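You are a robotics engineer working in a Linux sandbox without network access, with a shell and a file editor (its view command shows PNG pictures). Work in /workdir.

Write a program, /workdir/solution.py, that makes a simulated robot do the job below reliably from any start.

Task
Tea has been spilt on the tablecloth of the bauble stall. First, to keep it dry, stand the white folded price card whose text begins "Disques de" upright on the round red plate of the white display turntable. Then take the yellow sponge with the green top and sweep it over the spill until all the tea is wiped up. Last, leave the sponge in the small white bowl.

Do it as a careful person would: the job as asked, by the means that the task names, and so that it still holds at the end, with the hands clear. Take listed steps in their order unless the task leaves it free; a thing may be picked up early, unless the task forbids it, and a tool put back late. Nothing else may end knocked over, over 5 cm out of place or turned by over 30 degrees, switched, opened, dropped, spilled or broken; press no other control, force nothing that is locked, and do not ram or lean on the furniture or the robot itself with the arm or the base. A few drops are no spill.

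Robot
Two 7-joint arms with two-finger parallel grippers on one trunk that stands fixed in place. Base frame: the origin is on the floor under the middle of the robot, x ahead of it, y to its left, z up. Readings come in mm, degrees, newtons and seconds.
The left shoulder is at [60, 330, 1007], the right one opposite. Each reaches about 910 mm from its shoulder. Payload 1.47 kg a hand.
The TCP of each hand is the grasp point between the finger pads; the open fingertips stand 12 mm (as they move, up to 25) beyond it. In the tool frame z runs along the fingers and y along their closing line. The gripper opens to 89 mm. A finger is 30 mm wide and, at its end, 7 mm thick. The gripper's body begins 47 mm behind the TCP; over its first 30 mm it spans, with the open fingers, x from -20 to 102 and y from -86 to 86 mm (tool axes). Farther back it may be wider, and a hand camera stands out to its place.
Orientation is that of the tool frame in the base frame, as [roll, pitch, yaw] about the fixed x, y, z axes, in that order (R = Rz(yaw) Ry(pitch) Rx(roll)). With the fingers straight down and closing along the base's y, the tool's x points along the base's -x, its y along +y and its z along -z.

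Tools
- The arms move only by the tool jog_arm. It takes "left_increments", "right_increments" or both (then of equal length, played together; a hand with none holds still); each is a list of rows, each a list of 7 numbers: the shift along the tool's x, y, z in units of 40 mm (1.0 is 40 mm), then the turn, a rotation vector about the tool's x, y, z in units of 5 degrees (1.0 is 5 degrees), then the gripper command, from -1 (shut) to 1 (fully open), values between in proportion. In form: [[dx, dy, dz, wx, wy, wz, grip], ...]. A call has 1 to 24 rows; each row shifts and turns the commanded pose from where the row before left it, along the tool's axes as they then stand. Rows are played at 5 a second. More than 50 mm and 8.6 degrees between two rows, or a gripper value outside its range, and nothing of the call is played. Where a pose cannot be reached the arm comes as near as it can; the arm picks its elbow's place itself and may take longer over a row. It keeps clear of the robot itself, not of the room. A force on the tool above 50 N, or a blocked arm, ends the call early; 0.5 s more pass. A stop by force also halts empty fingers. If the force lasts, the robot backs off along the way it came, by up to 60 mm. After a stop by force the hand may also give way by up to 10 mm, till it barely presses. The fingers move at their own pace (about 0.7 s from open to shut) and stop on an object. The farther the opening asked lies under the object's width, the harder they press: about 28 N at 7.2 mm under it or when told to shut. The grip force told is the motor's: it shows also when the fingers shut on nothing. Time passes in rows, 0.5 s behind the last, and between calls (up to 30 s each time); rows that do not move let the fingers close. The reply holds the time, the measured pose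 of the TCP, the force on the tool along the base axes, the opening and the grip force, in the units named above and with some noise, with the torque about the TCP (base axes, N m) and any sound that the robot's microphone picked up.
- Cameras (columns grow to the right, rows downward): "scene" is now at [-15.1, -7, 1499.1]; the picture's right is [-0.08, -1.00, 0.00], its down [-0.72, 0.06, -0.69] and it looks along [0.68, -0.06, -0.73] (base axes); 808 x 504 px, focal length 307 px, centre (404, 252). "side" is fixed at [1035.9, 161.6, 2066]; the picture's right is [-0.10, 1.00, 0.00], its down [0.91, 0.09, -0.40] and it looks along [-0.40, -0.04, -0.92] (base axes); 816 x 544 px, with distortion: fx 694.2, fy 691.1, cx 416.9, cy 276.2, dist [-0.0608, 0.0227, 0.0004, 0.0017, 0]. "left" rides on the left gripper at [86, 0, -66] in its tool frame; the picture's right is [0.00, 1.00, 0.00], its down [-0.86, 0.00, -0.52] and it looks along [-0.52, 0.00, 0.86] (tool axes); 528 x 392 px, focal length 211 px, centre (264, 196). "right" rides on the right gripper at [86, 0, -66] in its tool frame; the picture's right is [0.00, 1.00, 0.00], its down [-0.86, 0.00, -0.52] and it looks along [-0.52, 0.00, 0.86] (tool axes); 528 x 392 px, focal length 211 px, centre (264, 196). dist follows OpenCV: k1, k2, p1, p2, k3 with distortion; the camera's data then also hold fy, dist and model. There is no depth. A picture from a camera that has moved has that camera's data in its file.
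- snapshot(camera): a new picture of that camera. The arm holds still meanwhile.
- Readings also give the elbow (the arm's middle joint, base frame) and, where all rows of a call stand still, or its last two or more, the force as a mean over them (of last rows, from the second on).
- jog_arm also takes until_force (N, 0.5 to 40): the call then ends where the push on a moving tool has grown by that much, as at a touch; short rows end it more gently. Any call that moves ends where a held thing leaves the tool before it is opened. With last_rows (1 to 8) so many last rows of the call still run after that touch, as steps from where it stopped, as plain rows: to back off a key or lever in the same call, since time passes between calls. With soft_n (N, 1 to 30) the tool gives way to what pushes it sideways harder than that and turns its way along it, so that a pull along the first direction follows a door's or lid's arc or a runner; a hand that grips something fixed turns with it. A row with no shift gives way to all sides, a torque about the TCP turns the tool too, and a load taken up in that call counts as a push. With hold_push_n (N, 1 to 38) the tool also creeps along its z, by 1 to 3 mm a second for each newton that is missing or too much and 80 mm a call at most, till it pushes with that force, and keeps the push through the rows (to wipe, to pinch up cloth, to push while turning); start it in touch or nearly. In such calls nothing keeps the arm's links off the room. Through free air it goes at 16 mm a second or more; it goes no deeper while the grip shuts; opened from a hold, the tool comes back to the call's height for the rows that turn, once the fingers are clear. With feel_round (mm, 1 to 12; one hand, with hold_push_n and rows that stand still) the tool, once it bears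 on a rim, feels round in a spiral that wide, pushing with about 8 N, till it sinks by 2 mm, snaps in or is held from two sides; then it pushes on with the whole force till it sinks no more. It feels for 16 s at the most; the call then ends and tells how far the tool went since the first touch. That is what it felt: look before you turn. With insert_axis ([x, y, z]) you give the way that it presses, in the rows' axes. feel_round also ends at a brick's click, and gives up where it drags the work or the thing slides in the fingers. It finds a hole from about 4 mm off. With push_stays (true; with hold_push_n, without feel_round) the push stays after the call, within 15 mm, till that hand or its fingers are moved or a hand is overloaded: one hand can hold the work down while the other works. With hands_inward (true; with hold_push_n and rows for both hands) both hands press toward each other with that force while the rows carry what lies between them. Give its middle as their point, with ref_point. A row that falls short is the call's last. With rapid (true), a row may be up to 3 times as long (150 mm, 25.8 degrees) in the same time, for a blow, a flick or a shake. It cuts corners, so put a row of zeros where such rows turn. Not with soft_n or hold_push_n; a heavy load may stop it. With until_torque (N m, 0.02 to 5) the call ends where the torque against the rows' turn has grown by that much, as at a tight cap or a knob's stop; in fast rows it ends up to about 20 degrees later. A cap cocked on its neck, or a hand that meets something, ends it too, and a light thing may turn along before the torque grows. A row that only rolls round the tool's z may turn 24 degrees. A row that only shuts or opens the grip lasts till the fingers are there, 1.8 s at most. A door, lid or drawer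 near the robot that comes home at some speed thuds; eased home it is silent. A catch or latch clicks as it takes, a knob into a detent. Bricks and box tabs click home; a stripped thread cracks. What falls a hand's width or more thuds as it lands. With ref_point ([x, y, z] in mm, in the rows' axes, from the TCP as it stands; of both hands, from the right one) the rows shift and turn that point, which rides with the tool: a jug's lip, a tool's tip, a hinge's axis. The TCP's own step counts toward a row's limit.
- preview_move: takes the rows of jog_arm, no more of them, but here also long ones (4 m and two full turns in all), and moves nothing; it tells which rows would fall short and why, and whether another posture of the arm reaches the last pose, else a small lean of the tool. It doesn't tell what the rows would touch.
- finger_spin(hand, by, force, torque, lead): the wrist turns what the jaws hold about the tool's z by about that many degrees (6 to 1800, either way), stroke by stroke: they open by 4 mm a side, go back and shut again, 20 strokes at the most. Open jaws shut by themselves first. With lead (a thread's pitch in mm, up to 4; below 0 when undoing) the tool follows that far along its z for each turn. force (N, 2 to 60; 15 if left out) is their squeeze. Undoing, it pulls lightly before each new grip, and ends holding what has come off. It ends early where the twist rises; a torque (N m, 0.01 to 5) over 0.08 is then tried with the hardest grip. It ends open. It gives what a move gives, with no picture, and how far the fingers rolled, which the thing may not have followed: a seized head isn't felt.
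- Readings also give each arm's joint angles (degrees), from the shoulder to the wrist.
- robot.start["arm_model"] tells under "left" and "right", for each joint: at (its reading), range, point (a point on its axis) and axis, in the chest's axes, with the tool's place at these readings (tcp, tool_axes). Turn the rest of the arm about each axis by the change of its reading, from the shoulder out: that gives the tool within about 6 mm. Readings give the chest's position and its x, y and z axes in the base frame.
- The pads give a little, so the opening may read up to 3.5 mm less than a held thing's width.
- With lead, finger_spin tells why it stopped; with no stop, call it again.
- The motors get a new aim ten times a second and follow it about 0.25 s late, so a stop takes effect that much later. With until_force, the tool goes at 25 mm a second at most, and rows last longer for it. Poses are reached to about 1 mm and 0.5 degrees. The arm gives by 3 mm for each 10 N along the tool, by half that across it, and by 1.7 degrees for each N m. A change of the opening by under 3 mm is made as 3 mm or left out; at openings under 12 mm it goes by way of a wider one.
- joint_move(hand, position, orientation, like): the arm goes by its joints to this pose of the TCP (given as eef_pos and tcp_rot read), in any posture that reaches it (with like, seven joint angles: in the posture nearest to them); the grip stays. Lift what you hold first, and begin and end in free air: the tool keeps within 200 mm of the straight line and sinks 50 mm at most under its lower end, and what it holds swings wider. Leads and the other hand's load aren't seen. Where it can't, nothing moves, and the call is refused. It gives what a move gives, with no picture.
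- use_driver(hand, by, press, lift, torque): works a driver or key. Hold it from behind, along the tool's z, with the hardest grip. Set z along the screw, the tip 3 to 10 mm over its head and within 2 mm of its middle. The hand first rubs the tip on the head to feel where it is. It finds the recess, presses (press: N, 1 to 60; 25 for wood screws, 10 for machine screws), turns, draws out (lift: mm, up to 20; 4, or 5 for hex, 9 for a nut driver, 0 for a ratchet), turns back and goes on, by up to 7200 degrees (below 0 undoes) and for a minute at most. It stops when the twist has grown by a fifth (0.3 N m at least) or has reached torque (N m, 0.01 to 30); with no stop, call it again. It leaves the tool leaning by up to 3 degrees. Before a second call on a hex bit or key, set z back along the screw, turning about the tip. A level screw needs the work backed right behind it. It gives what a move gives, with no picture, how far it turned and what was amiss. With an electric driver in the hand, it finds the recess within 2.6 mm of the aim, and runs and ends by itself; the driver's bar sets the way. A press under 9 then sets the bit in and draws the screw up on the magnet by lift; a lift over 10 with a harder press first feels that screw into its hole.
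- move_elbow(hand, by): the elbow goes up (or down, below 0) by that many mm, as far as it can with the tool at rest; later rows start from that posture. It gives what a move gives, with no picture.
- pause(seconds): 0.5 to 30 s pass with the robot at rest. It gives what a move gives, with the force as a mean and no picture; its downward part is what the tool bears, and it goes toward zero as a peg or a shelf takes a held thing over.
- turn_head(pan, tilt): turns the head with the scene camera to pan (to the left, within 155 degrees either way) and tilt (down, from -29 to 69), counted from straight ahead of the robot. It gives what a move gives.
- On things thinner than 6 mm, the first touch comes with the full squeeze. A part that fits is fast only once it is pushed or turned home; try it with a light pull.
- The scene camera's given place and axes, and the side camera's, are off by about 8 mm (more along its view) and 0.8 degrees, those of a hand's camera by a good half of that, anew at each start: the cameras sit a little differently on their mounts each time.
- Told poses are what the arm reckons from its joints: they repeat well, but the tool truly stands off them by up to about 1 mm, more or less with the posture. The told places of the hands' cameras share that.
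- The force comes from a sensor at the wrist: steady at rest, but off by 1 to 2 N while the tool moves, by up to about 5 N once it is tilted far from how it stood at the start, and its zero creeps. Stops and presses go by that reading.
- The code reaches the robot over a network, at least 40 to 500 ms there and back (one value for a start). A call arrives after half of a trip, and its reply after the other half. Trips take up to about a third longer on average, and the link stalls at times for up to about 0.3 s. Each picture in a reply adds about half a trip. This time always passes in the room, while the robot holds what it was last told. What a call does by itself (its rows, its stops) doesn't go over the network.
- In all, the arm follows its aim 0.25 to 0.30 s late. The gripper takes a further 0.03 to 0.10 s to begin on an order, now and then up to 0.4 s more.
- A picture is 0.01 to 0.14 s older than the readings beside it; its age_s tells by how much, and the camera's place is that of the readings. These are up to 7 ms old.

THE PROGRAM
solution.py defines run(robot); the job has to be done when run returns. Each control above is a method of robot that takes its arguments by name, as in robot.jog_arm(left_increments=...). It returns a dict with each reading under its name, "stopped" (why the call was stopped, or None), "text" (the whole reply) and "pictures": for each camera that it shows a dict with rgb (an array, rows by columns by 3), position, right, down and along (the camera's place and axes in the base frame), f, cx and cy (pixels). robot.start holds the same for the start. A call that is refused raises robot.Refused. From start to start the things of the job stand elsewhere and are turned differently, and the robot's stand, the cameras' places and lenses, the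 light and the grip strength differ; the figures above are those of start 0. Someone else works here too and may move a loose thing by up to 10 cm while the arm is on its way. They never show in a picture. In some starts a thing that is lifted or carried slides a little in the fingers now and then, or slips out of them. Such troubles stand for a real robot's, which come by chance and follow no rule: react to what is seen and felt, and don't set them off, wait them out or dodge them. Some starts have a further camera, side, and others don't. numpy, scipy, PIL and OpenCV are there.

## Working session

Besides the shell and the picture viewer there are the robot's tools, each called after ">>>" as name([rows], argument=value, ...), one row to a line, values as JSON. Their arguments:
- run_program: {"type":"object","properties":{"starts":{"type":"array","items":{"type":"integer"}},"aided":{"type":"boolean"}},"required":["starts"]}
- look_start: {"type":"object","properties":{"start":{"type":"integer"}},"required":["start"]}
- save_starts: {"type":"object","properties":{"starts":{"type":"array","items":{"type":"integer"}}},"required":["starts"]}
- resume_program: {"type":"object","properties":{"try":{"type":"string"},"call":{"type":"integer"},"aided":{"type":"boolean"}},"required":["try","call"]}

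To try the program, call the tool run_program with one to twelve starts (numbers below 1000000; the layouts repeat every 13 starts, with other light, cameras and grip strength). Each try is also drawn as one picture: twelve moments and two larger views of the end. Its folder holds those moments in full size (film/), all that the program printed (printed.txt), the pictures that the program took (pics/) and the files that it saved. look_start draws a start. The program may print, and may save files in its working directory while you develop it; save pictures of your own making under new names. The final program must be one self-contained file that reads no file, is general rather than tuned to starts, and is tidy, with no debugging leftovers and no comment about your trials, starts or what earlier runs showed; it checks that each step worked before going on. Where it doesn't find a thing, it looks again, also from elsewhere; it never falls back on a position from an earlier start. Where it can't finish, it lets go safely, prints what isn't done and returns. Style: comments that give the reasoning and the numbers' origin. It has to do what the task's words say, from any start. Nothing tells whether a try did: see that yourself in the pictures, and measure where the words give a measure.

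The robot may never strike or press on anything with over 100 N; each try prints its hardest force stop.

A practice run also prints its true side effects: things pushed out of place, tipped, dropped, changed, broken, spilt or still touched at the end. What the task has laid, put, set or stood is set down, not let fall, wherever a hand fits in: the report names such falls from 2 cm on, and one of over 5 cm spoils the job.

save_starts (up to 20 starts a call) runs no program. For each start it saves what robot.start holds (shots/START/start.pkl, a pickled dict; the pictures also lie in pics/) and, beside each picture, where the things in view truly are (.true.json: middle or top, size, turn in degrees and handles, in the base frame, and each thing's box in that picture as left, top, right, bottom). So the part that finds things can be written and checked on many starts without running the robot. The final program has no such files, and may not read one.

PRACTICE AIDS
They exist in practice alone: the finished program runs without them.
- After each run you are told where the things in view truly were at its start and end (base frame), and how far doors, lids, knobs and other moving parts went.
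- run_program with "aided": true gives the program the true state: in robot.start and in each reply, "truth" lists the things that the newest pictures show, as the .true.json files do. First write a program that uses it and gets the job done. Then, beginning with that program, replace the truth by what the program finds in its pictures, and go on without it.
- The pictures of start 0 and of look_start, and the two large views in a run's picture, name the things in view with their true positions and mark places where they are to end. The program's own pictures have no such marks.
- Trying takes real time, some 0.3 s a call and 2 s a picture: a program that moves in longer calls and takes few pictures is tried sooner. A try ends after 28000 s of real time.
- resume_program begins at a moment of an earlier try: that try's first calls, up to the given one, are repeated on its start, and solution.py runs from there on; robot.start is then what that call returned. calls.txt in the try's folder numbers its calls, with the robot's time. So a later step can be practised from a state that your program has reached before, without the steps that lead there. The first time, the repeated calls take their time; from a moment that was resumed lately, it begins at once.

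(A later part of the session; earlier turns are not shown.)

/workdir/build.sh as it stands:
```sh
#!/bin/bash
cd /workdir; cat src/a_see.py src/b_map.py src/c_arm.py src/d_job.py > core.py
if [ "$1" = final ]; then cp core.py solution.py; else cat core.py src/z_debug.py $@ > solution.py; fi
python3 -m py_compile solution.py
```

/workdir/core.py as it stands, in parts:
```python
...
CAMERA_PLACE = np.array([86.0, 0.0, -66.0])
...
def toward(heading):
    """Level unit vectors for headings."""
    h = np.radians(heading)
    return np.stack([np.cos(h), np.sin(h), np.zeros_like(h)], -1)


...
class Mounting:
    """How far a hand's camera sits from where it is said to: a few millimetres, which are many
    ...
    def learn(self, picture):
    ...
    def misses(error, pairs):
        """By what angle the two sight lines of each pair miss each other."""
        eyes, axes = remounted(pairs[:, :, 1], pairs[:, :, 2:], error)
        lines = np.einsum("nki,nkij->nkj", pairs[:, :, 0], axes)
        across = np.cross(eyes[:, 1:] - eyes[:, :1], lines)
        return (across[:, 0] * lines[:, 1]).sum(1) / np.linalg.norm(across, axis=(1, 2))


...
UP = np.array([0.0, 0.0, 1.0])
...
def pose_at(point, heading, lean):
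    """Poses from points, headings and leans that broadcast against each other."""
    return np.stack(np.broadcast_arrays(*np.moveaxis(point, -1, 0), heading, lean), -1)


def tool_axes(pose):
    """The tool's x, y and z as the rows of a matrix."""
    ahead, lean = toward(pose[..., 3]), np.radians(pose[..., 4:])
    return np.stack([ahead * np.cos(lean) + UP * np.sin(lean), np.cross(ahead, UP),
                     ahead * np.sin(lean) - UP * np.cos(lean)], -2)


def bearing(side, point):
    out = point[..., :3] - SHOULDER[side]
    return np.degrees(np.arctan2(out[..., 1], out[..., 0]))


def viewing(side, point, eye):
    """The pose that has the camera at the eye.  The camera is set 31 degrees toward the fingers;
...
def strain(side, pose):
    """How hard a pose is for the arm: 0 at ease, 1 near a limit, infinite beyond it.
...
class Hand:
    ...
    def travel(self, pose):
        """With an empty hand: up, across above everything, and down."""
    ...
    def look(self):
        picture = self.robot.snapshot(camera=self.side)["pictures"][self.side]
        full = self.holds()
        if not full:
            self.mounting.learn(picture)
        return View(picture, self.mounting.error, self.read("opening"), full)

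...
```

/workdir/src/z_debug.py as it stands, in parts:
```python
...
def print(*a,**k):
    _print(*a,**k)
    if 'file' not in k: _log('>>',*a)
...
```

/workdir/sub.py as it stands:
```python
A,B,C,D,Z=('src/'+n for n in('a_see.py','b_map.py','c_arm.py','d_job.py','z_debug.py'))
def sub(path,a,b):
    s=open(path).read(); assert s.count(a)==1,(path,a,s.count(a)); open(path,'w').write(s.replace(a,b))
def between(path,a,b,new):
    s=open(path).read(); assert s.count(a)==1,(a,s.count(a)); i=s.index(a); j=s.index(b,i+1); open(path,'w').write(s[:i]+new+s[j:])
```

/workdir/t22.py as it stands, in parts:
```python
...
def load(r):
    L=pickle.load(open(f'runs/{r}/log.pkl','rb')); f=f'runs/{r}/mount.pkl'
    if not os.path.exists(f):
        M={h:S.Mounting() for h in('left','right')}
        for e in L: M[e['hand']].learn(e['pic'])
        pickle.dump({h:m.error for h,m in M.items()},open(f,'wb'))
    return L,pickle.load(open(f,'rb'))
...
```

```bash
cd /workdir; python3 - <<'E'
from sub import *
between(A,'''        for pixels in (12, 4, 1.5):''','''    @staticmethod''','''        error = np.zeros(6)
        for pixels in (8, 4, 2, 1, 0.7):   # false pairs lose their weight as the true ones draw together
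            weights = view.f / pixels / (1 + (view.f * self.misses(error, pairs) / pixels) ** 2) / 2
            error = least_squares(
                lambda e: np.append(weights * self.misses(e, pairs), e / self.USUAL), error).x
        self.error = error

''')
between(C,'def viewing(side','def strain(','''def viewing(side, point, eye):
    """The pose that has the camera at the eye, or above it where the arm can't fold tightly enough.

    The camera is set 31 degrees toward the fingers; the point comes to lie 11 degrees from the
    picture's middle, on the side that they don't hide.
    """
    heading, eyes = bearing(side, point), eye + np.arange(0, 150, 15)[:, None] * UP
    tilt = np.degrees(np.arctan2((point - eyes) @ toward(heading), eyes[:, 2] - point[2]))
    poses = pose_at(eyes, heading, np.maximum(31 + tilt - 11, 0))
    poses[:, :3] -= CAMERA_PLACE @ tool_axes(poses)
    return poses[np.isfinite(strain(side, poses)).argmax()]


''')
between(C,'''        """A picture from that eye, or''','''    def look_down''','''        self.travel(viewing(self.side, point, eye))
        return self.look()

''')
E
./build.sh; export OMP_NUM_THREADS=1 OPENBLAS_NUM_THREADS=1; cat > t23.py <<'E'
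import pickle,sys,time,numpy as np,core as S
np.set_printoptions(precision=1,suppress=True,linewidth=150)
for r in sys.argv[1:]:
    L=pickle.load(open(f'runs/{r}/log.pkl','rb'))
    for h in('left','right'):
        M=S.Mounting(); o=[]; t=time.time()
        for e in L:
            if e['hand']==h: M.learn(e['pic']); o.append(M.error*[1,1,1,10,10,10])
        print(r,h,*[o[i] for i in(2,4,5,6,-1)],len(o),round(time.time()-t,1))
E
python3 t23.py 021_start18 021_start20 021_start22; python3 - <<'E'
import core as S,numpy as np
np.set_printoptions(precision=0,suppress=True)
for c in ([527,-251,787],[464,-216,787],[440,-330,787],[440,330,787],[700,0,787]):
  c=np.array(c,float); side='left' if c[1]>0 else 'right'
  for off in([-110,0,183],[110,0,183],[0,110,183],[-45,85,240]):
    p=S.viewing(side,c,c+off); print(c,off,p,round(float(S.strain(side,p)),2))
E
```

```text
021_start18 left [ 0.7  0.1 -1.1  0.1 -0.6 -0.2] [ -2.    1.4 -11.5   1.6   2.3   1.5] [ -1.7   1.5 -15.5   0.8   1.7   3.6] [ -1.6   1.3 -15.    1.    1.7   4.4] [ -1.2   1.4 -15.3   0.9   2.2   4.6] 11 1.7
021_start18 right [ 1.5 -1.  -3.6 -0.6 -1.7  0.7] [ 0.2 -3.  -4.  -1.5 -1.7  1.3] [-0.  -3.3 -5.1 -1.5 -1.4  1.3] [-0.3 -3.3 -6.  -2.  -1.4  2.8] [-1.2 -3.7 -5.4 -1.5 -2.8  2.8] 13 2.3
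021_start20 left [-0.7  0.4  0.6  0.3  0.7 -0.2] [-1.1  1.3  0.  -0.1  0.6  0.5] [-0.8  1.5 -1.1  0.2  0.7  0.6] [-0.9  1.6 -1.1 -0.3  0.5  0.9] [-0.6  2.5 -0.4 -1.4  1.4  0.5] 13 2.4
021_start20 right [-0.6 -1.1  0.2 -0.8  0.9 -0.7] [-0.4 -1.9  1.4 -1.3  1.3 -0.6] [ 0.  -2.6  3.4 -1.8  1.2 -0.9] [ 0.1 -2.6  3.3 -1.7  1.3 -0.7] [ 0.3 -2.4  4.2 -1.9  1.5 -0.7] 15 2.2
021_start22 left [-0.2 -0.9 -1.6 -1.2 -0.9  0.1] [ 0.6 -3.5 -0.9 -1.8 -0.4 -0. ] [-0.3 -3.6  0.2 -3.  -1.2  0.4] [-0.5 -4.7  1.1 -2.2 -1.5  1.5] [-0.8 -5.2  1.7 -1.7 -1.8  1.7] 11 1.9
021_start22 right [ 0.8 -0.   1.6 -0.4 -0.4 -0.2] [ 1.2  0.4 -0.3 -0.3 -0.3 -0.8] [ 1.4  0.4  0.2 -0.5 -0.3 -0.8] [ 1.4  0.7 -0.  -0.9 -0.4 -0.6] [ 1.5  1.4 -0.1 -1.9 -0.2 -0.9] 13 2.6
[ 527. -251.  787.] [-110, 0, 183] [ 414. -252.  862.   10.   51.] inf
[ 527. -251.  787.] [110, 0, 183] [ 552. -265.  904.   10.    0.] 0.0
[ 527. -251.  787.] [0, 110, 183] [ 461. -152.  885.   10.   14.] 0.07
[ 527. -251.  787.] [-45, 85, 240] [ 436. -174.  929.   10.   27.] 0.21
[ 464. -216.  787.] [-110, 0, 183] [ 350. -217.  862.   16.   50.] inf
[ 464. -216.  787.] [110, 0, 183] [ 491. -239.  904.   16.    0.] 0.0
[ 464. -216.  787.] [0, 110, 183] [ 395. -126.  889.   16.   11.] 0.05
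[ 464. -216.  787.] [-45, 85, 240] [ 370. -145.  946.   16.   25.] 0.18
[ 440. -330.  787.] [-110, 0, 183] [ 327. -330.  862.    0.   51.] inf
[ 440. -330.  787.] [110, 0, 183] [ 464. -330.  904.    0.    0.] 0.0
[ 440. -330.  787.] [0, 110, 183] [ 382. -220.  939.    0.   20.] 0.13
[ 440. -330.  787.] [-45, 85, 240] [ 349. -245. 1034.    0.   27.] 0.22
[440. 330. 787.] [-110, 0, 183] [327. 330. 862.   0.  51.] inf
[440. 330. 787.] [110, 0, 183] [464. 330. 904.   0.   0.] 0.0
[440. 330. 787.] [0, 110, 183] [382. 440. 939.   0.  20.] 0.13
[440. 330. 787.] [-45, 85, 240] [ 349.  415. 1034.    0.   27.] 0.22
[700.   0. 787.] [-110, 0, 183] [583.  -4. 862.  27.  48.] 0.64
[700.   0. 787.] [110, 0, 183] [734. -39. 904.  27.   0.] inf
[700.   0. 787.] [0, 110, 183] [629.  73. 897.  27.   5.] 0.64
[700.   0. 787.] [-45, 85, 240] [604.  58. 935.  27.  20.] 0.12
```

```bash
cd /workdir; python3 - <<'E'
from sub import *
between(C,'def viewing(side','def strain(','''def viewing(side, point, eye):
    """The easiest pose that has the camera at the eye, or not far above it.

    The camera is set 31 degrees toward the fingers; the point comes to lie 11 degrees from the
    picture's middle, on the side that they don't hide.
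    """
    turns, ups = np.mgrid[-75:76:25, 0:121:30].reshape(2, -1)
    headings, eyes = bearing(side, point) + turns, eye + ups[:, None] * UP
    tilts = np.degrees(np.arctan2(((point - eyes) * toward(headings)).sum(1), eyes[:, 2] - point[2]))
    poses = pose_at(eyes, headings, np.maximum(31 + tilts - 11, 0))
    poses[:, :3] -= CAMERA_PLACE @ tool_axes(poses)
    return poses[(strain(side, poses) + abs(turns) / 100 + ups / 60).argmin()]


''')
E
./build.sh; python3 - <<'E'
import core as S,numpy as np
np.set_printoptions(precision=0,suppress=True)
for c in ([527,-251,787],[440,-330,787],[700,0,787]):
  c=np.array(c,float); side='left' if c[1]>0 else 'right'
  for off in([-110,0,183],[110,0,183],[-45,85,240],[-110,0,240]):
    p=S.viewing(side,c,c+off); print(c,off,p,round(float(S.strain(side,p)),2))
E
```

```text
[ 527. -251.  787.] [-110, 0, 183] [ 412. -304.  875.   85.   23.] 0.53
[ 527. -251.  787.] [110, 0, 183] [ 552. -265.  904.   10.    0.] 0.0
[ 527. -251.  787.] [-45, 85, 240] [ 436. -174.  929.   10.   27.] 0.21
[ 527. -251.  787.] [-110, 0, 240] [ 398. -235.  921.  -40.   39.] 0.61
[ 440. -330.  787.] [-110, 0, 183] [ 318. -284.  932.  -75.   27.] 0.63
[ 440. -330.  787.] [110, 0, 183] [ 464. -330.  904.    0.    0.] 0.0
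[ 440. -330.  787.] [-45, 85, 240] [ 349. -300.  945.   50.   11.] 0.15
[ 440. -330.  787.] [-110, 0, 240] [ 318. -375.  929.   75.   27.] 0.63
[700.   0. 787.] [-110, 0, 183] [583.  -4. 862.  27.  48.] 0.64
[700.   0. 787.] [110, 0, 183] [752.  64. 904. -48.   0.] inf
[700.   0. 787.] [-45, 85, 240] [604.  58. 935.  27.  20.] 0.12
[700.   0. 787.] [-110, 0, 240] [573.  -9. 920.  27.  42.] 0.5
```

>>> run_program(starts=[18,20,22], aided=true)

```text
start 18: the program ran to its end; ended at 277 s after 141 calls; force stops 0; side effects: card left tipped; card left was dropped, not set down; sponge was laid on the spill, not wiped over it; picture: runs/022_start18/film.png
truly, at the start (base frame, mm): christmas disc price card middle [617.0, -298.0, 787.0], turned -56.0 degrees; turntable top [561.0, 309.0, 796.0], turned 44.0 degrees; sponge middle [594.0, -43.0, 766.0]; weighing bowl middle [580.0, 106.0, 774.0], turned -8.0 degrees; turntable plate middle [561.0, 309.0, 792.0], turned to 0.0 degrees (shut 0.0, open 360.0); display turntable middle [561.0, 309.0, 768.0], turned 44.0 degrees; turntable switch middle [613.0, 245.0, 767.0], slid to 0.0 (shut 0.0, open 14.0); acrylic disc middle [567.0, -453.0, 751.0], turned -60.0 degrees; acrylic disc middle [644.0, -387.0, 751.0], turned -52.0 degrees; bauble middle [741.0, -147.0, 814.0], turned -27.0 degrees; wooden peg middle [463.0, -513.0, 746.0], turned -90.0 degrees; bauble cap middle [757.0, -115.0, 823.0], turned -27.0 degrees; bauble middle [753.0, -323.0, 790.0], turned -33.0 degrees
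truly, at the end (base frame, mm): christmas disc price card middle [674.0, 215.0, 787.0], turned -127.0 degrees; turntable top [561.0, 309.0, 796.0], turned 47.0 degrees; sponge middle [594.0, -43.0, 766.0]; weighing bowl middle [580.0, 106.0, 774.0], turned -8.0 degrees; turntable switch middle [613.0, 245.0, 767.0], slid to 0.0 (shut 0.0, open 14.0); turntable plate middle [561.0, 309.0, 792.0], turned to 3.5 degrees (shut 0.0, open 360.0); display turntable middle [561.0, 309.0, 768.0], turned 44.0 degrees; wooden peg middle [463.0, -513.0, 746.0], turned -90.0 degrees; bauble cap middle [764.0, 1.0, 795.0], turned -25.0 degrees; bauble middle [749.0, -30.0, 786.0], turned -25.0 degrees; eighteen euro price card middle [535.0, -648.0, 753.0], turned -86.0 degrees; acrylic disc middle [567.0, -453.0, 751.0], turned -60.0 degrees; acrylic disc middle [600.0, -556.0, 751.0], turned -70.0 degrees; bauble cap middle [643.0, -680.0, 830.0], turned -56.0 degrees; bauble middle [629.0, -672.0, 797.0], turned -56.0 degrees; bauble cap middle [757.0, -115.0, 823.0], turned -27.0 degrees
truly, parts that move: turntable plate turns from 0 (shut) to 360 (open) degrees: 0 at the start, 0 to 3.5 on the way, 3.5 at the end; turntable switch slides from 0 (shut) to 14 (open) mm: 0 at the start, 0 to 0 on the way, 0 at the end
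Looking again: stopped in row 4 (right hand): the held thing left the tool; the commanded pose is now the meas
Looking again: stopped in row 6 (right hand): the held thing left the tool; the commanded pose is now the meas
Looking again: stopped in row 9 (left hand): the held thing left the tool; the commanded pose is now the measu
Stopped: the card isn't to be seen anywhere. Not done: stand the card on the turntable; wipe up the tea; leave the sponge in the bowl; see that the card still stands.

start 20: the program ran to its end; ended at 308 s after 142 calls; force stops 0; side effects: card left broken; picture: runs/022_start20/film.png
truly, at the start (base frame, mm): christmas disc price card middle [554.0, -313.0, 787.0], turned 74.0 degrees; turntable top [632.0, 407.0, 796.0], turned -145.0 degrees; sponge middle [621.0, -41.0, 766.0]; weighing bowl middle [555.0, 166.0, 774.0], turned -93.0 degrees; bauble middle [741.0, -147.0, 814.0], turned -27.0 degrees; turntable plate middle [632.0, 407.0, 792.0], turned to 0.0 degrees (shut 0.0, open 360.0); bauble cap middle [757.0, -115.0, 823.0], turned -27.0 degrees; display turntable middle [632.0, 407.0, 768.0], turned -145.0 degrees; turntable switch middle [591.0, 478.0, 767.0], slid to 0.0 (shut 0.0, open 14.0); acrylic disc middle [644.0, -387.0, 751.0], turned -52.0 degrees; bauble middle [749.0, -30.0, 786.0], turned -25.0 degrees; bauble middle [770.0, -253.0, 787.0], turned -32.0 degrees; acrylic disc middle [567.0, -453.0, 751.0], turned -60.0 degrees; bauble cap middle [788.0, -223.0, 794.0], turned -32.0 degrees; bauble middle [753.0, -323.0, 790.0], turned -33.0 degrees; bauble cap middle [773.0, -293.0, 797.0], turned -33.0 degrees
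truly, at the end (base frame, mm): christmas disc price card middle [632.0, 408.0, 833.0], turned -80.0 degrees; turntable top [632.0, 407.0, 796.0], turned -144.0 degrees; sponge middle [562.0, 176.0, 799.0]; weighing bowl middle [554.0, 166.0, 774.0], turned -93.0 degrees; turntable switch middle [591.0, 478.0, 767.0], slid to 0.0 (shut 0.0, open 14.0); turntable plate middle [632.0, 407.0, 792.0], turned to 0.7 degrees (shut 0.0, open 360.0); display turntable middle [632.0, 407.0, 768.0], turned -145.0 degrees; wooden peg middle [463.0, -513.0, 746.0], turned -90.0 degrees; cash box key middle [771.0, 677.0, 790.0], turned to 0.0 degrees (shut 0.0, open 90.0); eighteen euro price card middle [535.0, -648.0, 753.0], turned -86.0 degrees; acrylic disc middle [567.0, -453.0, 751.0], turned -60.0 degrees; acrylic disc middle [600.0, -556.0, 751.0], turned -70.0 degrees; bauble cap middle [643.0, -680.0, 830.0], turned -56.0 degrees; bauble middle [629.0, -672.0, 797.0], turned -56.0 degrees; cash box lid middle [850.0, 675.0, 826.0], turned to -0.0 degrees (shut 0.0, open 105.0); speckled card stand middle [639.0, -660.0, 761.0], turned -89.0 degrees
truly, parts that move: turntable plate turns from 0 (shut) to 360 (open) degrees: 0 at the start, 0 to 0.7 on the way, 0.7 at the end; turntable switch slides from 0 (shut) to 14 (open) mm: 0 at the start, 0 to 0 on the way, 0 at the end; cash box key turns from 0 (shut) to 90 (open) degrees: 0 at the start, 0 to 0 on the way, 0 at the end; cash box lid turns from 0 (shut) to 105 (open) degrees: -0 at the start, -0 to -0 on the way, -0 at the end
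Looking again: stopped in row 2 (left hand): the held thing left the tool; the commanded pose is now the measu
tea left 0
Done.

start 22: the program ran to its end; ended at 288 s after 130 calls; force stops 0; side effects: none; picture: runs/022_start22/film.png
truly, at the start (base frame, mm): christmas disc price card middle [527.0, -251.0, 787.0], turned -81.0 degrees; turntable top [560.0, 397.0, 796.0], turned -85.0 degrees; sponge middle [618.0, -11.0, 766.0]; weighing bowl middle [720.0, 179.0, 774.0], turned -38.0 degrees; turntable plate middle [560.0, 397.0, 792.0], turned to 0.0 degrees (shut 0.0, open 360.0); turntable switch middle [478.0, 397.0, 767.0], slid to 0.0 (shut 0.0, open 14.0); display turntable middle [560.0, 397.0, 768.0], turned -85.0 degrees; bauble middle [741.0, -97.0, 814.0], turned -27.0 degrees; bauble cap middle [757.0, -65.0, 823.0], turned -27.0 degrees; acrylic disc middle [644.0, -337.0, 751.0], turned -52.0 degrees; bauble cap middle [764.0, 51.0, 795.0], turned -25.0 degrees; bauble middle [749.0, 20.0, 786.0], turned -25.0 degrees; acrylic disc middle [567.0, -403.0, 751.0], turned -60.0 degrees; bauble middle [770.0, -203.0, 787.0], turned -32.0 degrees; bauble cap middle [788.0, -173.0, 794.0], turned -32.0 degrees; bauble middle [753.0, -273.0, 790.0], turned -33.0 degrees
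truly, at the end (base frame, mm): christmas disc price card middle [561.0, 398.0, 833.0], turned -79.0 degrees; turntable top [560.0, 397.0, 796.0], turned -85.0 degrees; sponge middle [731.0, 188.0, 799.0]; weighing bowl middle [720.0, 179.0, 774.0], turned -38.0 degrees; turntable switch middle [478.0, 397.0, 767.0], slid to 0.0 (shut 0.0, open 14.0); turntable plate middle [560.0, 397.0, 792.0], turned to 0.1 degrees (shut 0.0, open 360.0); display turntable middle [560.0, 397.0, 768.0], turned -85.0 degrees; wooden peg middle [463.0, -463.0, 746.0], turned -90.0 degrees; eighteen euro price card middle [535.0, -598.0, 753.0], turned -86.0 degrees; bauble cap middle [643.0, -630.0, 830.0], turned -56.0 degrees; bauble middle [629.0, -622.0, 797.0], turned -56.0 degrees; acrylic disc middle [600.0, -506.0, 751.0], turned -70.0 degrees; acrylic disc middle [567.0, -403.0, 751.0], turned -60.0 degrees; speckled card stand middle [639.0, -610.0, 761.0], turned -89.0 degrees; bauble middle [630.0, -739.0, 797.0], turned -64.0 degrees; acrylic disc middle [669.0, -441.0, 751.0], turned -62.0 degrees
truly, parts that move: turntable plate turns from 0 (shut) to 360 (open) degrees: 0 at the start, 0 to 0.1 on the way, 0.1 at the end; turntable switch slides from 0 (shut) to 14 (open) mm: 0 at the start, 0 to 0 on the way, 0 at the end
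Looking again: stopped in row 7 (left hand): the held thing left the tool; the commanded pose is now the measu
tea left 0
Done.
```

```bash
cd /workdir; python3 ev.py 022 | cut -c1-170
```

```text
== 022_start18
2l [ 374  116 1034] F0 o88.8    [-3, -23, 32, 124, 12, 75, 175]
3l [ 374  115 1030] F0 o88.8    [-50, -53, 57, 122, 42, 92, 175] w0.82 w0.27
 plan card right [618 -299 817 -56 40] None
54r [ 598 -266  833] F1 o16.0 LEFT c[609,-285,787]y-60.0t0 s[594,-43,766] 
>> t hand): the held thing left the tool; the co
 plan card right [610 -285 817 -60 40] None
70r [ 594 -250  842] F1 o15.6 LEFT c[595,-254,787]y-39.0t0 s[594,-43,766] 
>> t hand): the held thing left the tool; the co
 plan card left [596 -254 817 -39 35] None
90l [581 287 879] F1 o16.0 LEFT c[674,215,787]y-108.0t90 s[594,-43,766] 
>>  hand): the held thing left the tool; the com
 fit card 2 0.5 e57
 fit card 4 0.51 e57
   tumbled 0.7 [571.  114.5 790. ] [0.22 0.97 0.13] c[674,215,787]y-127.0t90 s[594,-43,766] b[580,106,774] p[561,309,796]
 fit card 4 0.48 e60
 fit card 4 0.65 e819
 fit card 4 0.54 e200
 fit card 2 0.41 e215
 fit card 4 0.48 e502
>> Stopped: the card isn't to be seen anywhere. Not done: st
Fmax 1.1
== 022_start20
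3l [ 406  222 1030] F0 o88.8    [-38, -34, 44, 127, 23, 79, 175] w0.26 w0.8
 plan card right [554 -312 813 74 0] [540 -280 813 -40 0]
 plan card left [540 -280 817 -40 30] None
67l [ 540 -281  832] F1 o16.4 LEFT c[540,-280,795]y-40.0t1 s[621,-41,766] 
>>  hand): the held thing left the tool; the com
 plan card left [542 -280 817 -50 30] None
 plan sponge right [645 -48 785 -17 5] None
>> tea left 0
 plan sponge right [600 -35 785 163 5] None
 fit sponge 2 0.51 e6
>> Done.
Fmax 3.9
== 022_start22
 w0.8 w0.25
 plan card left [527 -250 817 -81 25] None
55l [ 554 -164  832] F1 o15.5 LEFT c[548,-237,787]y-101.0t0 s[618,-11,766] 
>>  hand): the held thing left the tool; the com
 plan card left [549 -237 817 -100 30] None
 plan sponge right [638 -0 786 28 10] None
>> tea left 0
 plan sponge right [639 2 786 28 10] None
 fit sponge 2 0.46 e19
>> Done.
Fmax 3.2
```

```bash
cd /workdir && wc -l src/*.py && cat src/a_see.py
```

```text
  393 src/a_see.py
  134 src/b_map.py
  200 src/c_arm.py
  612 src/d_job.py
   60 src/z_debug.py
 1399 total
"""Stand the price card on the turntable, wipe up the tea, leave the sponge in the bowl.

Things are found in the hand cameras' pictures by fitting their outlines.  A map of the stall
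tells where a hand fits and along which way a thing is carried best.  Each step is a loop of
"look, act, look again", so a thing that was moved or has slipped is simply taken anew.

Units are mm, degrees and N.  A pose is [x, y, z, heading, lean]: the heading is the way the
hand's camera side faces, and the lean tips the fingers from straight down toward that side.
"""
from collections import namedtuple
from contextlib import suppress

import cv2
import numpy as np
from scipy import ndimage, sparse
from scipy.optimize import least_squares
from scipy.sparse.csgraph import dijkstra
from scipy.spatial.transform import Rotation
from scipy.stats import siegelslopes

# The things' own measures.  Their places come from the pictures, and every set-down is by touch.
TABLE = 750.0                 # height of the tablecloth
CARD = (74.0, 51.0, 74.0)     # length of the fold, width of the foot, height
LEAF = np.hypot(CARD[1] / 2, CARD[2])
SPONGE = (90.0, 60.0, 32.0)
BOWL_RADIUS, BOWL_HEIGHT = 48.0, 49.0
PLATE_RADIUS, PLATE_HEIGHT = 72.5, 46.0
TURNTABLE_RADIUS = 106.0      # to the corners of its 150 mm square base

# A hand's camera in the tool frame: its place, and its right, down and along.
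CAMERA_PLACE = np.array([86.0, 0.0, -66.0])
CAMERA_AXES = np.array([(0.0, 1.0, 0.0), (-0.86, 0.0, -0.52), (-0.52, 0.0, 0.86)])


def fingertip(opening):
    """How far the fingertips stand beyond the TCP; they come forward as the fingers close."""
    return 24 - 12 * (opening / 89) ** 2


class Mishap(Exception):
    """A step went wrong in a way that another look and another try may mend."""


class Impossible(Exception):
    """The job can't go on."""


def turn_z(degrees):
    return Rotation.from_euler("z", degrees, degrees=True).as_matrix()


def toward(heading):
    """Level unit vectors for headings."""
    h = np.radians(heading)
    return np.stack([np.cos(h), np.sin(h), np.zeros_like(h)], -1)


def wrap(degrees, period=360):
    return (degrees + period / 2) % period - period / 2


def apart(a, b):
    """Level distance."""
    return np.linalg.norm(np.asarray(a)[..., :2] - np.asarray(b)[..., :2], axis=-1)


# ------------------------------------------------------------------------------------ pictures

def blur(image, sigma):
    return cv2.GaussianBlur(image.astype(np.float32), (0, 0), sigma)


def disc(radius):
    return cv2.getStructuringElement(cv2.MORPH_ELLIPSE, (2 * int(radius) + 1,) * 2)


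def slopes(image):
    return [cv2.Sobel(image, cv2.CV_32F, *order) / 8 for order in ((1, 0), (0, 1))]


def sample(image, uv):
    """Values of an image at an array of pixel places; zero outside it."""
    flat = uv.reshape(-1, 2)
    table = np.zeros((len(flat) // 4096 + 1, 4096, 2), np.float32)   # remap wants a 2-D table
    table.reshape(-1, 2)[:len(flat)] = flat
    values = cv2.remap(image.astype(np.float32, copy=False), table, None, cv2.INTER_LINEAR)
    channels = image.shape[2:]
    return values.reshape((-1,) + channels)[:len(flat)].reshape(uv.shape[:-1] + channels)


def remounted(eye, axes, mounting):
    """A camera's place and axes after a shift and a turn, both given in its own axes."""
    turn = Rotation.from_rotvec(mounting[3:], degrees=True).as_matrix()
    return eye + mounting[:3] @ axes, turn @ axes


class View:
    """A picture, with maps of what its pixels look like.

    Colours are logarithms of ratios to the white cloth (the brightest quarter of the picture),
    so that neither the light's strength nor its cast matters.
    """

    def __init__(self, picture, mounting, opening, full):
        told = np.array([picture[k] for k in ("right", "down", "along")], float)
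        self.eye, self.axes = remounted(np.array(picture["position"], float), told, mounting)
        self.f, self.centre = picture["f"], np.array([picture["cx"], picture["cy"]]) - 0.5
        image = blur(picture["rgb"], 1) + 8   # the 8 keeps the grain of black from being colour
        bright = image.mean(2) >= np.percentile(image.mean(2), 75)
        log = np.log(image / np.median(image[bright], axis=0))
        self.grey = np.uint8(picture["rgb"].mean(2))
        red = blur(log[..., 0] - log[..., 1], 0.7)
        yellow = blur(log[..., :2].mean(2) - log[..., 2], 0.7)

        # Shade: how much darker than the cloth near by, with thin writing closed over.
        inkless = cv2.morphologyEx(log.mean(2), cv2.MORPH_CLOSE, disc(3))
        small = cv2.resize(inkless, None, fx=1 / 8, fy=1 / 8, interpolation=cv2.INTER_AREA)
        white = cv2.resize(blur(ndimage.percentile_filter(small, 88, 17), 3), bright.shape[::-1])
        shade = np.maximum(white, -0.3) - inkless
        # Fluff: the slope that is left across the main one, which a straight edge doesn't have.
        gx, gy = slopes(inkless)
        xx, yy, xy = blur(gx * gx, 1.5), blur(gy * gy, 1.5), blur(gx * gy, 1.5)
        fluff = np.sqrt(np.maximum((xx + yy) / 2 - np.hypot((xx - yy) / 2, xy), 0))
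        # On the plate, what is white and in shade takes on some of the plate's red.
        neutral = (red > -0.08) & (red < 0.08 + shade / 7) & (abs(yellow) < 0.14) & (shade < 0.9)

        self.cloth = neutral & (shade < 0.15) & (fluff < 0.008)
        self.tea = (yellow > 0.17) & (red > -0.05) & (red < 0.25) & (shade < 0.8)
        # Evidence for a surface, from -1 to 1.  The card and the bowl are white like the cloth,
        # but their steep sides get less light: a shade of 8 % already counts in full.
        white_side = np.clip(shade / 0.08, 0, 1) - 1.5 * np.clip(fluff / 0.008 - 1, 0, 1)
        surfaces = {"white": np.where(neutral, white_side, -1),
                    "red": np.where(red > 0.45, 1, -1),
                    "green": np.where((red < -0.2) & (yellow > -0.05), 1, -1),
                    "yellow": np.where((yellow > 0.55) & (abs(red - 0.1) < 0.25), 1, -1)}
        surfaces["sponge"] = np.maximum(surfaces["green"], surfaces["yellow"])
        self.surface = {name: value.astype(np.float32) for name, value in surfaces.items()}

        # Edges as (cos, sin) of twice their direction, so that dark-to-light and light-to-dark
        # count alike, and at full length once they stand clear of this picture's grain.
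        gx, gy = slopes(log - blur(log, 3))
        xx, yy, xy = (gx * gx).mean(2), (gy * gy).mean(2), (gx * gy).mean(2)
        grain = np.percentile((xx + yy)[bright], 40)
        edges = np.dstack([yy - xx, -2 * xy]) / (xx + yy + 4 * grain + 1e-5)[..., None]
        self.edges = blur(edges, 0.7), blur(edges, 2), 2 * blur(edges, 4)   # ever softer
        self.clear = self.past_the_hand(mounting, opening, full)

    def past_the_hand(self, mounting, opening, full):
        """A mask of the pixels that aren't hidden by the fingers, or by what lies between them."""
        eye, axes = remounted(CAMERA_PLACE, CAMERA_AXES, mounting)
        tip = fingertip(opening)
        finger = np.array([(x, opening / 2 + y, z) for x in (-15, 15)
                           for y, z in ((0, tip), (9, tip), (0, -47), (32, -47))])
        fingers = [finger, finger * (1, -1, 1)]
        hidden = np.zeros_like(self.grey)
        for part in [np.vstack(fingers)] if full else fingers:
            d = (part - eye) @ axes.T
            corners = np.int32(self.centre + self.f * d[:, :2] / d[:, 2:])
            cv2.fillConvexPoly(hidden, cv2.convexHull(corners), 1)
        hidden[int(0.86 * len(hidden)):] = 1   # the gripper's body
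        return np.float32(1 - cv2.dilate(hidden, disc(6)))

    def at(self, image, points):
        """What one of the maps shows at points of the room."""
        d = (points - self.eye) @ self.axes.T
        return sample(image, self.centre + self.f * d[..., :2] / np.maximum(d[..., 2:], 1))


class Mounting:
    """How far a hand's camera sits from where it is said to: a few millimetres, which are many
    pixels from close by.  At the right error, the sight lines of a detail seen twice meet."""

    USUAL = np.array([3, 3, 7, 0.3, 0.3, 0.3])   # shift and turn; most of it is along the view

    def __init__(self):
        self.error = np.zeros(6)
        self.seen = []    # of each picture: the eye, the details' sight lines and their looks
        self.pairs = []

    def learn(self, picture):
        view = View(picture, np.zeros(6), 89, True)
        sift = cv2.SIFT_create(contrastThreshold=0.02)
        spots, looks = sift.detectAndCompute(view.grey, np.uint8(view.clear))
        if len(spots) < 2 or len(self.seen) == 20:   # more pictures add nothing
            return
        lines = [(np.append((spot.pt - view.centre) / view.f, 1), view.eye, *view.axes)
                 for spot in spots]
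        for eye, old_lines, old_looks in self.seen:
            if np.linalg.norm(eye - view.eye) > 30:
                self.pairs += [(lines[best.queryIdx], old_lines[best.trainIdx])
                               for best, second in cv2.BFMatcher().knnMatch(looks, old_looks, k=2)
                               if best.distance < 0.75 * second.distance]
        self.seen.append((view.eye, lines, looks))
        pairs = np.reshape(self.pairs, (-1, 2, 5, 3))
        error = np.zeros(6)
        for pixels in (8, 4, 2, 1, 0.7):   # false pairs lose their weight as the true ones draw together
            weights = view.f / pixels / (1 + (view.f * self.misses(error, pairs) / pixels) ** 2) / 2
            error = least_squares(
                lambda e: np.append(weights * self.misses(e, pairs), e / self.USUAL), error).x
        self.error = error

    @staticmethod
    def misses(error, pairs):
        """By what angle the two sight lines of each pair miss each other."""
        eyes, axes = remounted(pairs[:, :, 1], pairs[:, :, 2:], error)
        lines = np.einsum("nki,nkij->nkj", pairs[:, :, 0], axes)
        across = np.cross(eyes[:, 1:] - eyes[:, :1], lines)
        return (across[:, 0] * lines[:, 1]).sum(1) / np.linalg.norm(across, axis=(1, 2))


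# A shape is a set of points on a thing that stands at the origin.  Each point on an edge comes
# with the edge's direction and the normals of the two faces that meet there; each point on a
# face, listed under that face's colour, with its normal.
Shape = namedtuple("Shape", "edges faces yaws least")
Found = namedtuple("Found", "score place yaw")
UP = np.array([0.0, 0.0, 1.0])


def edge_points(a, b, normal_1, normal_2):
    a, b = np.array(a, float), np.array(b, float)
    along = (b - a) / np.linalg.norm(b - a)
    return [(a + t * (b - a), along, normal_1, normal_2) for t in np.linspace(0.07, 0.93, 8)]


def make_shape(edges, faces, yaws, least):
    return Shape(np.array(edges, float), {k: np.array(v, float) for k, v in faces.items()},
                 np.array(yaws, float), least)


def card_shape():
    x, y, z = CARD[0] / 2, CARD[1] / 2, CARD[2]
    leaf = {s: np.array([0, s * z, y]) / np.hypot(z, y) for s in (1, -1)}
    edges, faces = edge_points((-x, 0, z), (x, 0, z), leaf[1], leaf[-1]), []
    for s in leaf:
        edges += edge_points((-x, s * y, 0), (x, s * y, 0), leaf[s], leaf[s])
        for end in (1, -1):
            edges += edge_points((end * x, 0, z), (end * x, s * y, 0), leaf[s], (end, 0, 0))
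        faces += [((u * x, s * y * v, z * (1 - v)), leaf[s])
                  for u in np.linspace(-0.8, 0.8, 4) for v in np.linspace(0.12, 0.88, 4)]
    return make_shape(edges, {"white": faces}, range(0, 180, 10), 0.72)


def sponge_shape():
    half = np.array([SPONGE[0] / 2, SPONGE[1] / 2, 0])
    corners = [half * sign + SPONGE[2] * UP
               for sign in ((1, -1, 0), (1, 1, 0), (-1, 1, 0), (-1, -1, 0))]
    edges, sides = [], []
    for k in range(4):
        a, b, out = corners[k], corners[(k + 1) % 4], toward(90.0 * k)
        edges += edge_points(a, b, UP, UP)
        sides += [(a + t * (b - a) - 0.65 * SPONGE[2] * UP, out) for t in (0.25, 0.5, 0.75)]
    top = [(half * (u, v, 0) + SPONGE[2] * UP, UP)
           for u in np.linspace(-0.8, 0.8, 5) for v in np.linspace(-0.75, 0.75, 4)]
    return make_shape(edges, {"green": top, "yellow": sides}, range(0, 180, 10), 0.6)


def round_shape(radius, height, colour, coloured_at, least):
    angles = np.arange(0, 360, 7.5)
    edges = [(radius * toward(a) + height * UP, toward(a + 90), UP, UP) for a in angles]
    faces = [(r * toward(a) + height * UP, UP) for a in angles[::3] for r in coloured_at]
    return make_shape(edges, {colour: faces}, [0], least)


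SHAPES = {"card": card_shape(),
          "sponge": sponge_shape(),
          "plate": round_shape(PLATE_RADIUS, PLATE_HEIGHT, "red", (44, 64), 0.6),
          "bowl": round_shape(BOWL_RADIUS, BOWL_HEIGHT, "white", (28, 41), 0.6),
          "filled bowl": round_shape(BOWL_RADIUS, BOWL_HEIGHT, "sponge", (6, 14), 0.65)}


def sight(view, points, normals, places):
    """Where a shape's points show (in focal lengths from the centre), and how well (0 to 1)."""
    away = places - view.eye
    d = (away @ view.axes.T)[:, None] + points @ view.axes.T
    where = d[..., :2] / np.maximum(d[..., 2:], 1)
    facing = np.max([-away @ n.T - (points * n).sum(1) for n in normals], 0)
    # A face seen almost edge-on counts little: its edges all fall on one line.
    weight = np.clip(facing / np.linalg.norm(d, axis=2) / 0.2, 0, 1)
    return where, weight * sample(view.clear, where * view.f + view.centre)


def match(views, shape, places, turn, softness=0):
    """How well the shape, turned by that matrix, explains the pictures at each of the places."""
    edges = shape.edges @ turn.T
    sums = np.zeros((4, len(places)))
    for view in views:
        where, weight = sight(view, edges[:, 0], (edges[:, 2], edges[:, 3]), places)
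        along = edges[:, 1] @ view.axes.T
        u, v = np.moveaxis(along[:, :2] - where * along[:, 2:], -1, 0)
        seen = sample(view.edges[softness], where * view.f + view.centre)
        agree = (seen[..., 0] * (u * u - v * v) + seen[..., 1] * 2 * u * v) / (u * u + v * v + 1e-6)
        sums[:2] += (weight * agree).sum(1), weight.sum(1)
        for colour, faces in shape.faces.items():
            faces = faces @ turn.T
            where, weight = sight(view, faces[:, 0], (faces[:, 1],), places)
            seen = sample(view.surface[colour], where * view.f + view.centre)
            sums[2:] += (weight * seen).sum(1), weight.sum(1)
    # The added counts hold down the score of a shape of which only a little is in view.
    return sums[0] / (sums[1] + len(edges) / 4) + 0.4 * sums[2] / (sums[3] + 8)


def fit(views, shape, places):
    """The best pose of the shape: a search over all places and yaws, then finer ones."""
    colour, faces = next(iter(shape.faces.items()))
    likely = [view.at(blur(view.surface[colour] > 0.5, 5), places[:, None] + faces[::4, 0]).mean(1)
              for view in views]
    places = places[np.max(likely, 0) > 0.4]
    best = Found(0.0, None, 0.0)
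    if not len(places):
        return best
    scores = np.array([match(views, shape, places, turn_z(yaw), 1) for yaw in shape.yaws])
    untried = scores.max(0)
    for _ in range(10):
        i = untried.argmax()
        place, yaw = places[i], shape.yaws[scores[:, i].argmax()]
        untried[apart(places, place) < 15] = -np.inf
        for step in (2, 1, 0.5):
            steps = step * np.arange(-2, 3)
            near = place + np.array([(x, y, 0) for x in steps for y in steps])
            yaws = yaw + 1.5 * steps if len(shape.yaws) > 1 else [yaw]
            fine = np.array([match(views, shape, near, turn_z(y)) for y in yaws])
            k, i = np.unravel_index(fine.argmax(), fine.shape)
            place, yaw = near[i], yaws[k]
        if fine.max() > best.score:
            best = Found(fine.max(), place, yaw)
    return best


def fit_tumbled(views, spots):
    """The best pose of a card that may lie any way over those spots: (score, middle, turn)."""
    shape, middle = SHAPES["card"], CARD[2] / 2 * UP
    places = (spots[:, None] * (1, 1, 0) + (TABLE + np.arange(12, 90, 8))[:, None] * UP).reshape(-1, 3)
    white = np.mean([view.at(blur(view.surface["white"], 6), places) for view in views], 0)
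    places = places[np.argsort(-white)[:800]]
    guesses = []
    for turn in Rotation.random(1500, random_state=0).as_matrix():   # about 12 degrees apart
        lowest = places[:, 2] + ((shape.edges[:, 0] - middle) @ turn[2]).min() - TABLE
        resting = places[(lowest > -5) & (lowest < 55)]
        if len(resting):
            scores = match(views, shape, resting - turn @ middle, turn, 2)
            guesses.append((scores.max(), resting[scores.argmax()], turn))
    guesses.sort(key=lambda guess: -guess[0])
    shifts = np.mgrid[-1:2, -1:2, -1:2].reshape(3, -1).T
    for keep, softness, step in ((40, 2, 3), (20, 1, 2), (10, 1, 1), (5, 0, 1), (3, 0, 0.5)):
        nudges = Rotation.from_rotvec(1.5 * step * shifts[abs(shifts).sum(1) < 2], degrees=True)
        climbed = []
        for _, place, turn in guesses[:keep]:
            for _ in range(4):
                near, turns = place + step * shifts, nudges.as_matrix() @ turn
                scores = np.array([match(views, shape, near - t @ middle, t, softness) for t in turns])
                k, i = np.unravel_index(scores.argmax(), scores.shape)
                place, turn = near[i], turns[k]
            climbed.append((scores.max(), place, turn))
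        guesses = sorted(climbed, key=lambda guess: -guess[0])
    return guesses[0] if guesses else (0.0, None, None)


# The card's first words in the stallholder's hand; a character is 0.55 mm wide and 1.07 mm high.
WORDS = """
   ##                                                                      ##
  #########   #                                                            ##
  ###     ###                                           #                 ###   ####
   ##      #####  #####     #######    ##  ######   ### #              ## ###  ######
   ##      ########        ##  ####    ## ######   ##                 ##   #########
   ##    ###  ####        ##   ####    ######     ###                ###   #####      #
   ##   ###   ########## ##   #####   #######    ####  ####          ##   ### ##     ##
   ### ###    ##     ######  #######  ###  ##   ###    ###           ###  ###  ##   ###
    ####      ##    ##   ##### ##########  ###### #######             #######   #####
    ##        #######          ##   #   #     #
                               ###
                               ###
"""


def wording(view, card):
    """How well the best stretch of either leaf correlates with "Disques de" (0 to 1)."""
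    def strokes(image):   # keeps the letters, and drops what any line of writing has
        return blur(image, 1) - cv2.GaussianBlur(np.float32(image), (0, 0), 7, sigmaY=1)

    words = strokes(np.array([[c != "#" for c in line.ljust(89)] for line in WORDS.split("\n")]))
    down, along = np.mgrid[0.15:0.85:1.07 / LEAF, -CARD[0] / 2:CARD[0] / 2:0.55]
    leaf = np.stack([along, -down * CARD[1] / 2, (1 - down) * CARD[2]], -1)
    leaves = [card.place + leaf @ turn_z(card.yaw + turn).T for turn in (0, 180)]
    grey = np.log(view.grey + 8.0)
    scores = [cv2.matchTemplate(strokes(view.at(grey, points)), words, cv2.TM_CCOEFF_NORMED)
              for points in leaves if view.at(view.clear, points).mean() > 0.9]
    return np.max(scores, initial=0)


def lattice(low, high, step):
    """Points on the cloth, as an array of x by y by 3."""
    x, y = np.meshgrid(*(np.arange(a, b + step / 2, step) for a, b in zip(low, high)), indexing="ij")
    return np.stack([x, y, np.full(x.shape, TABLE)], -1)
```

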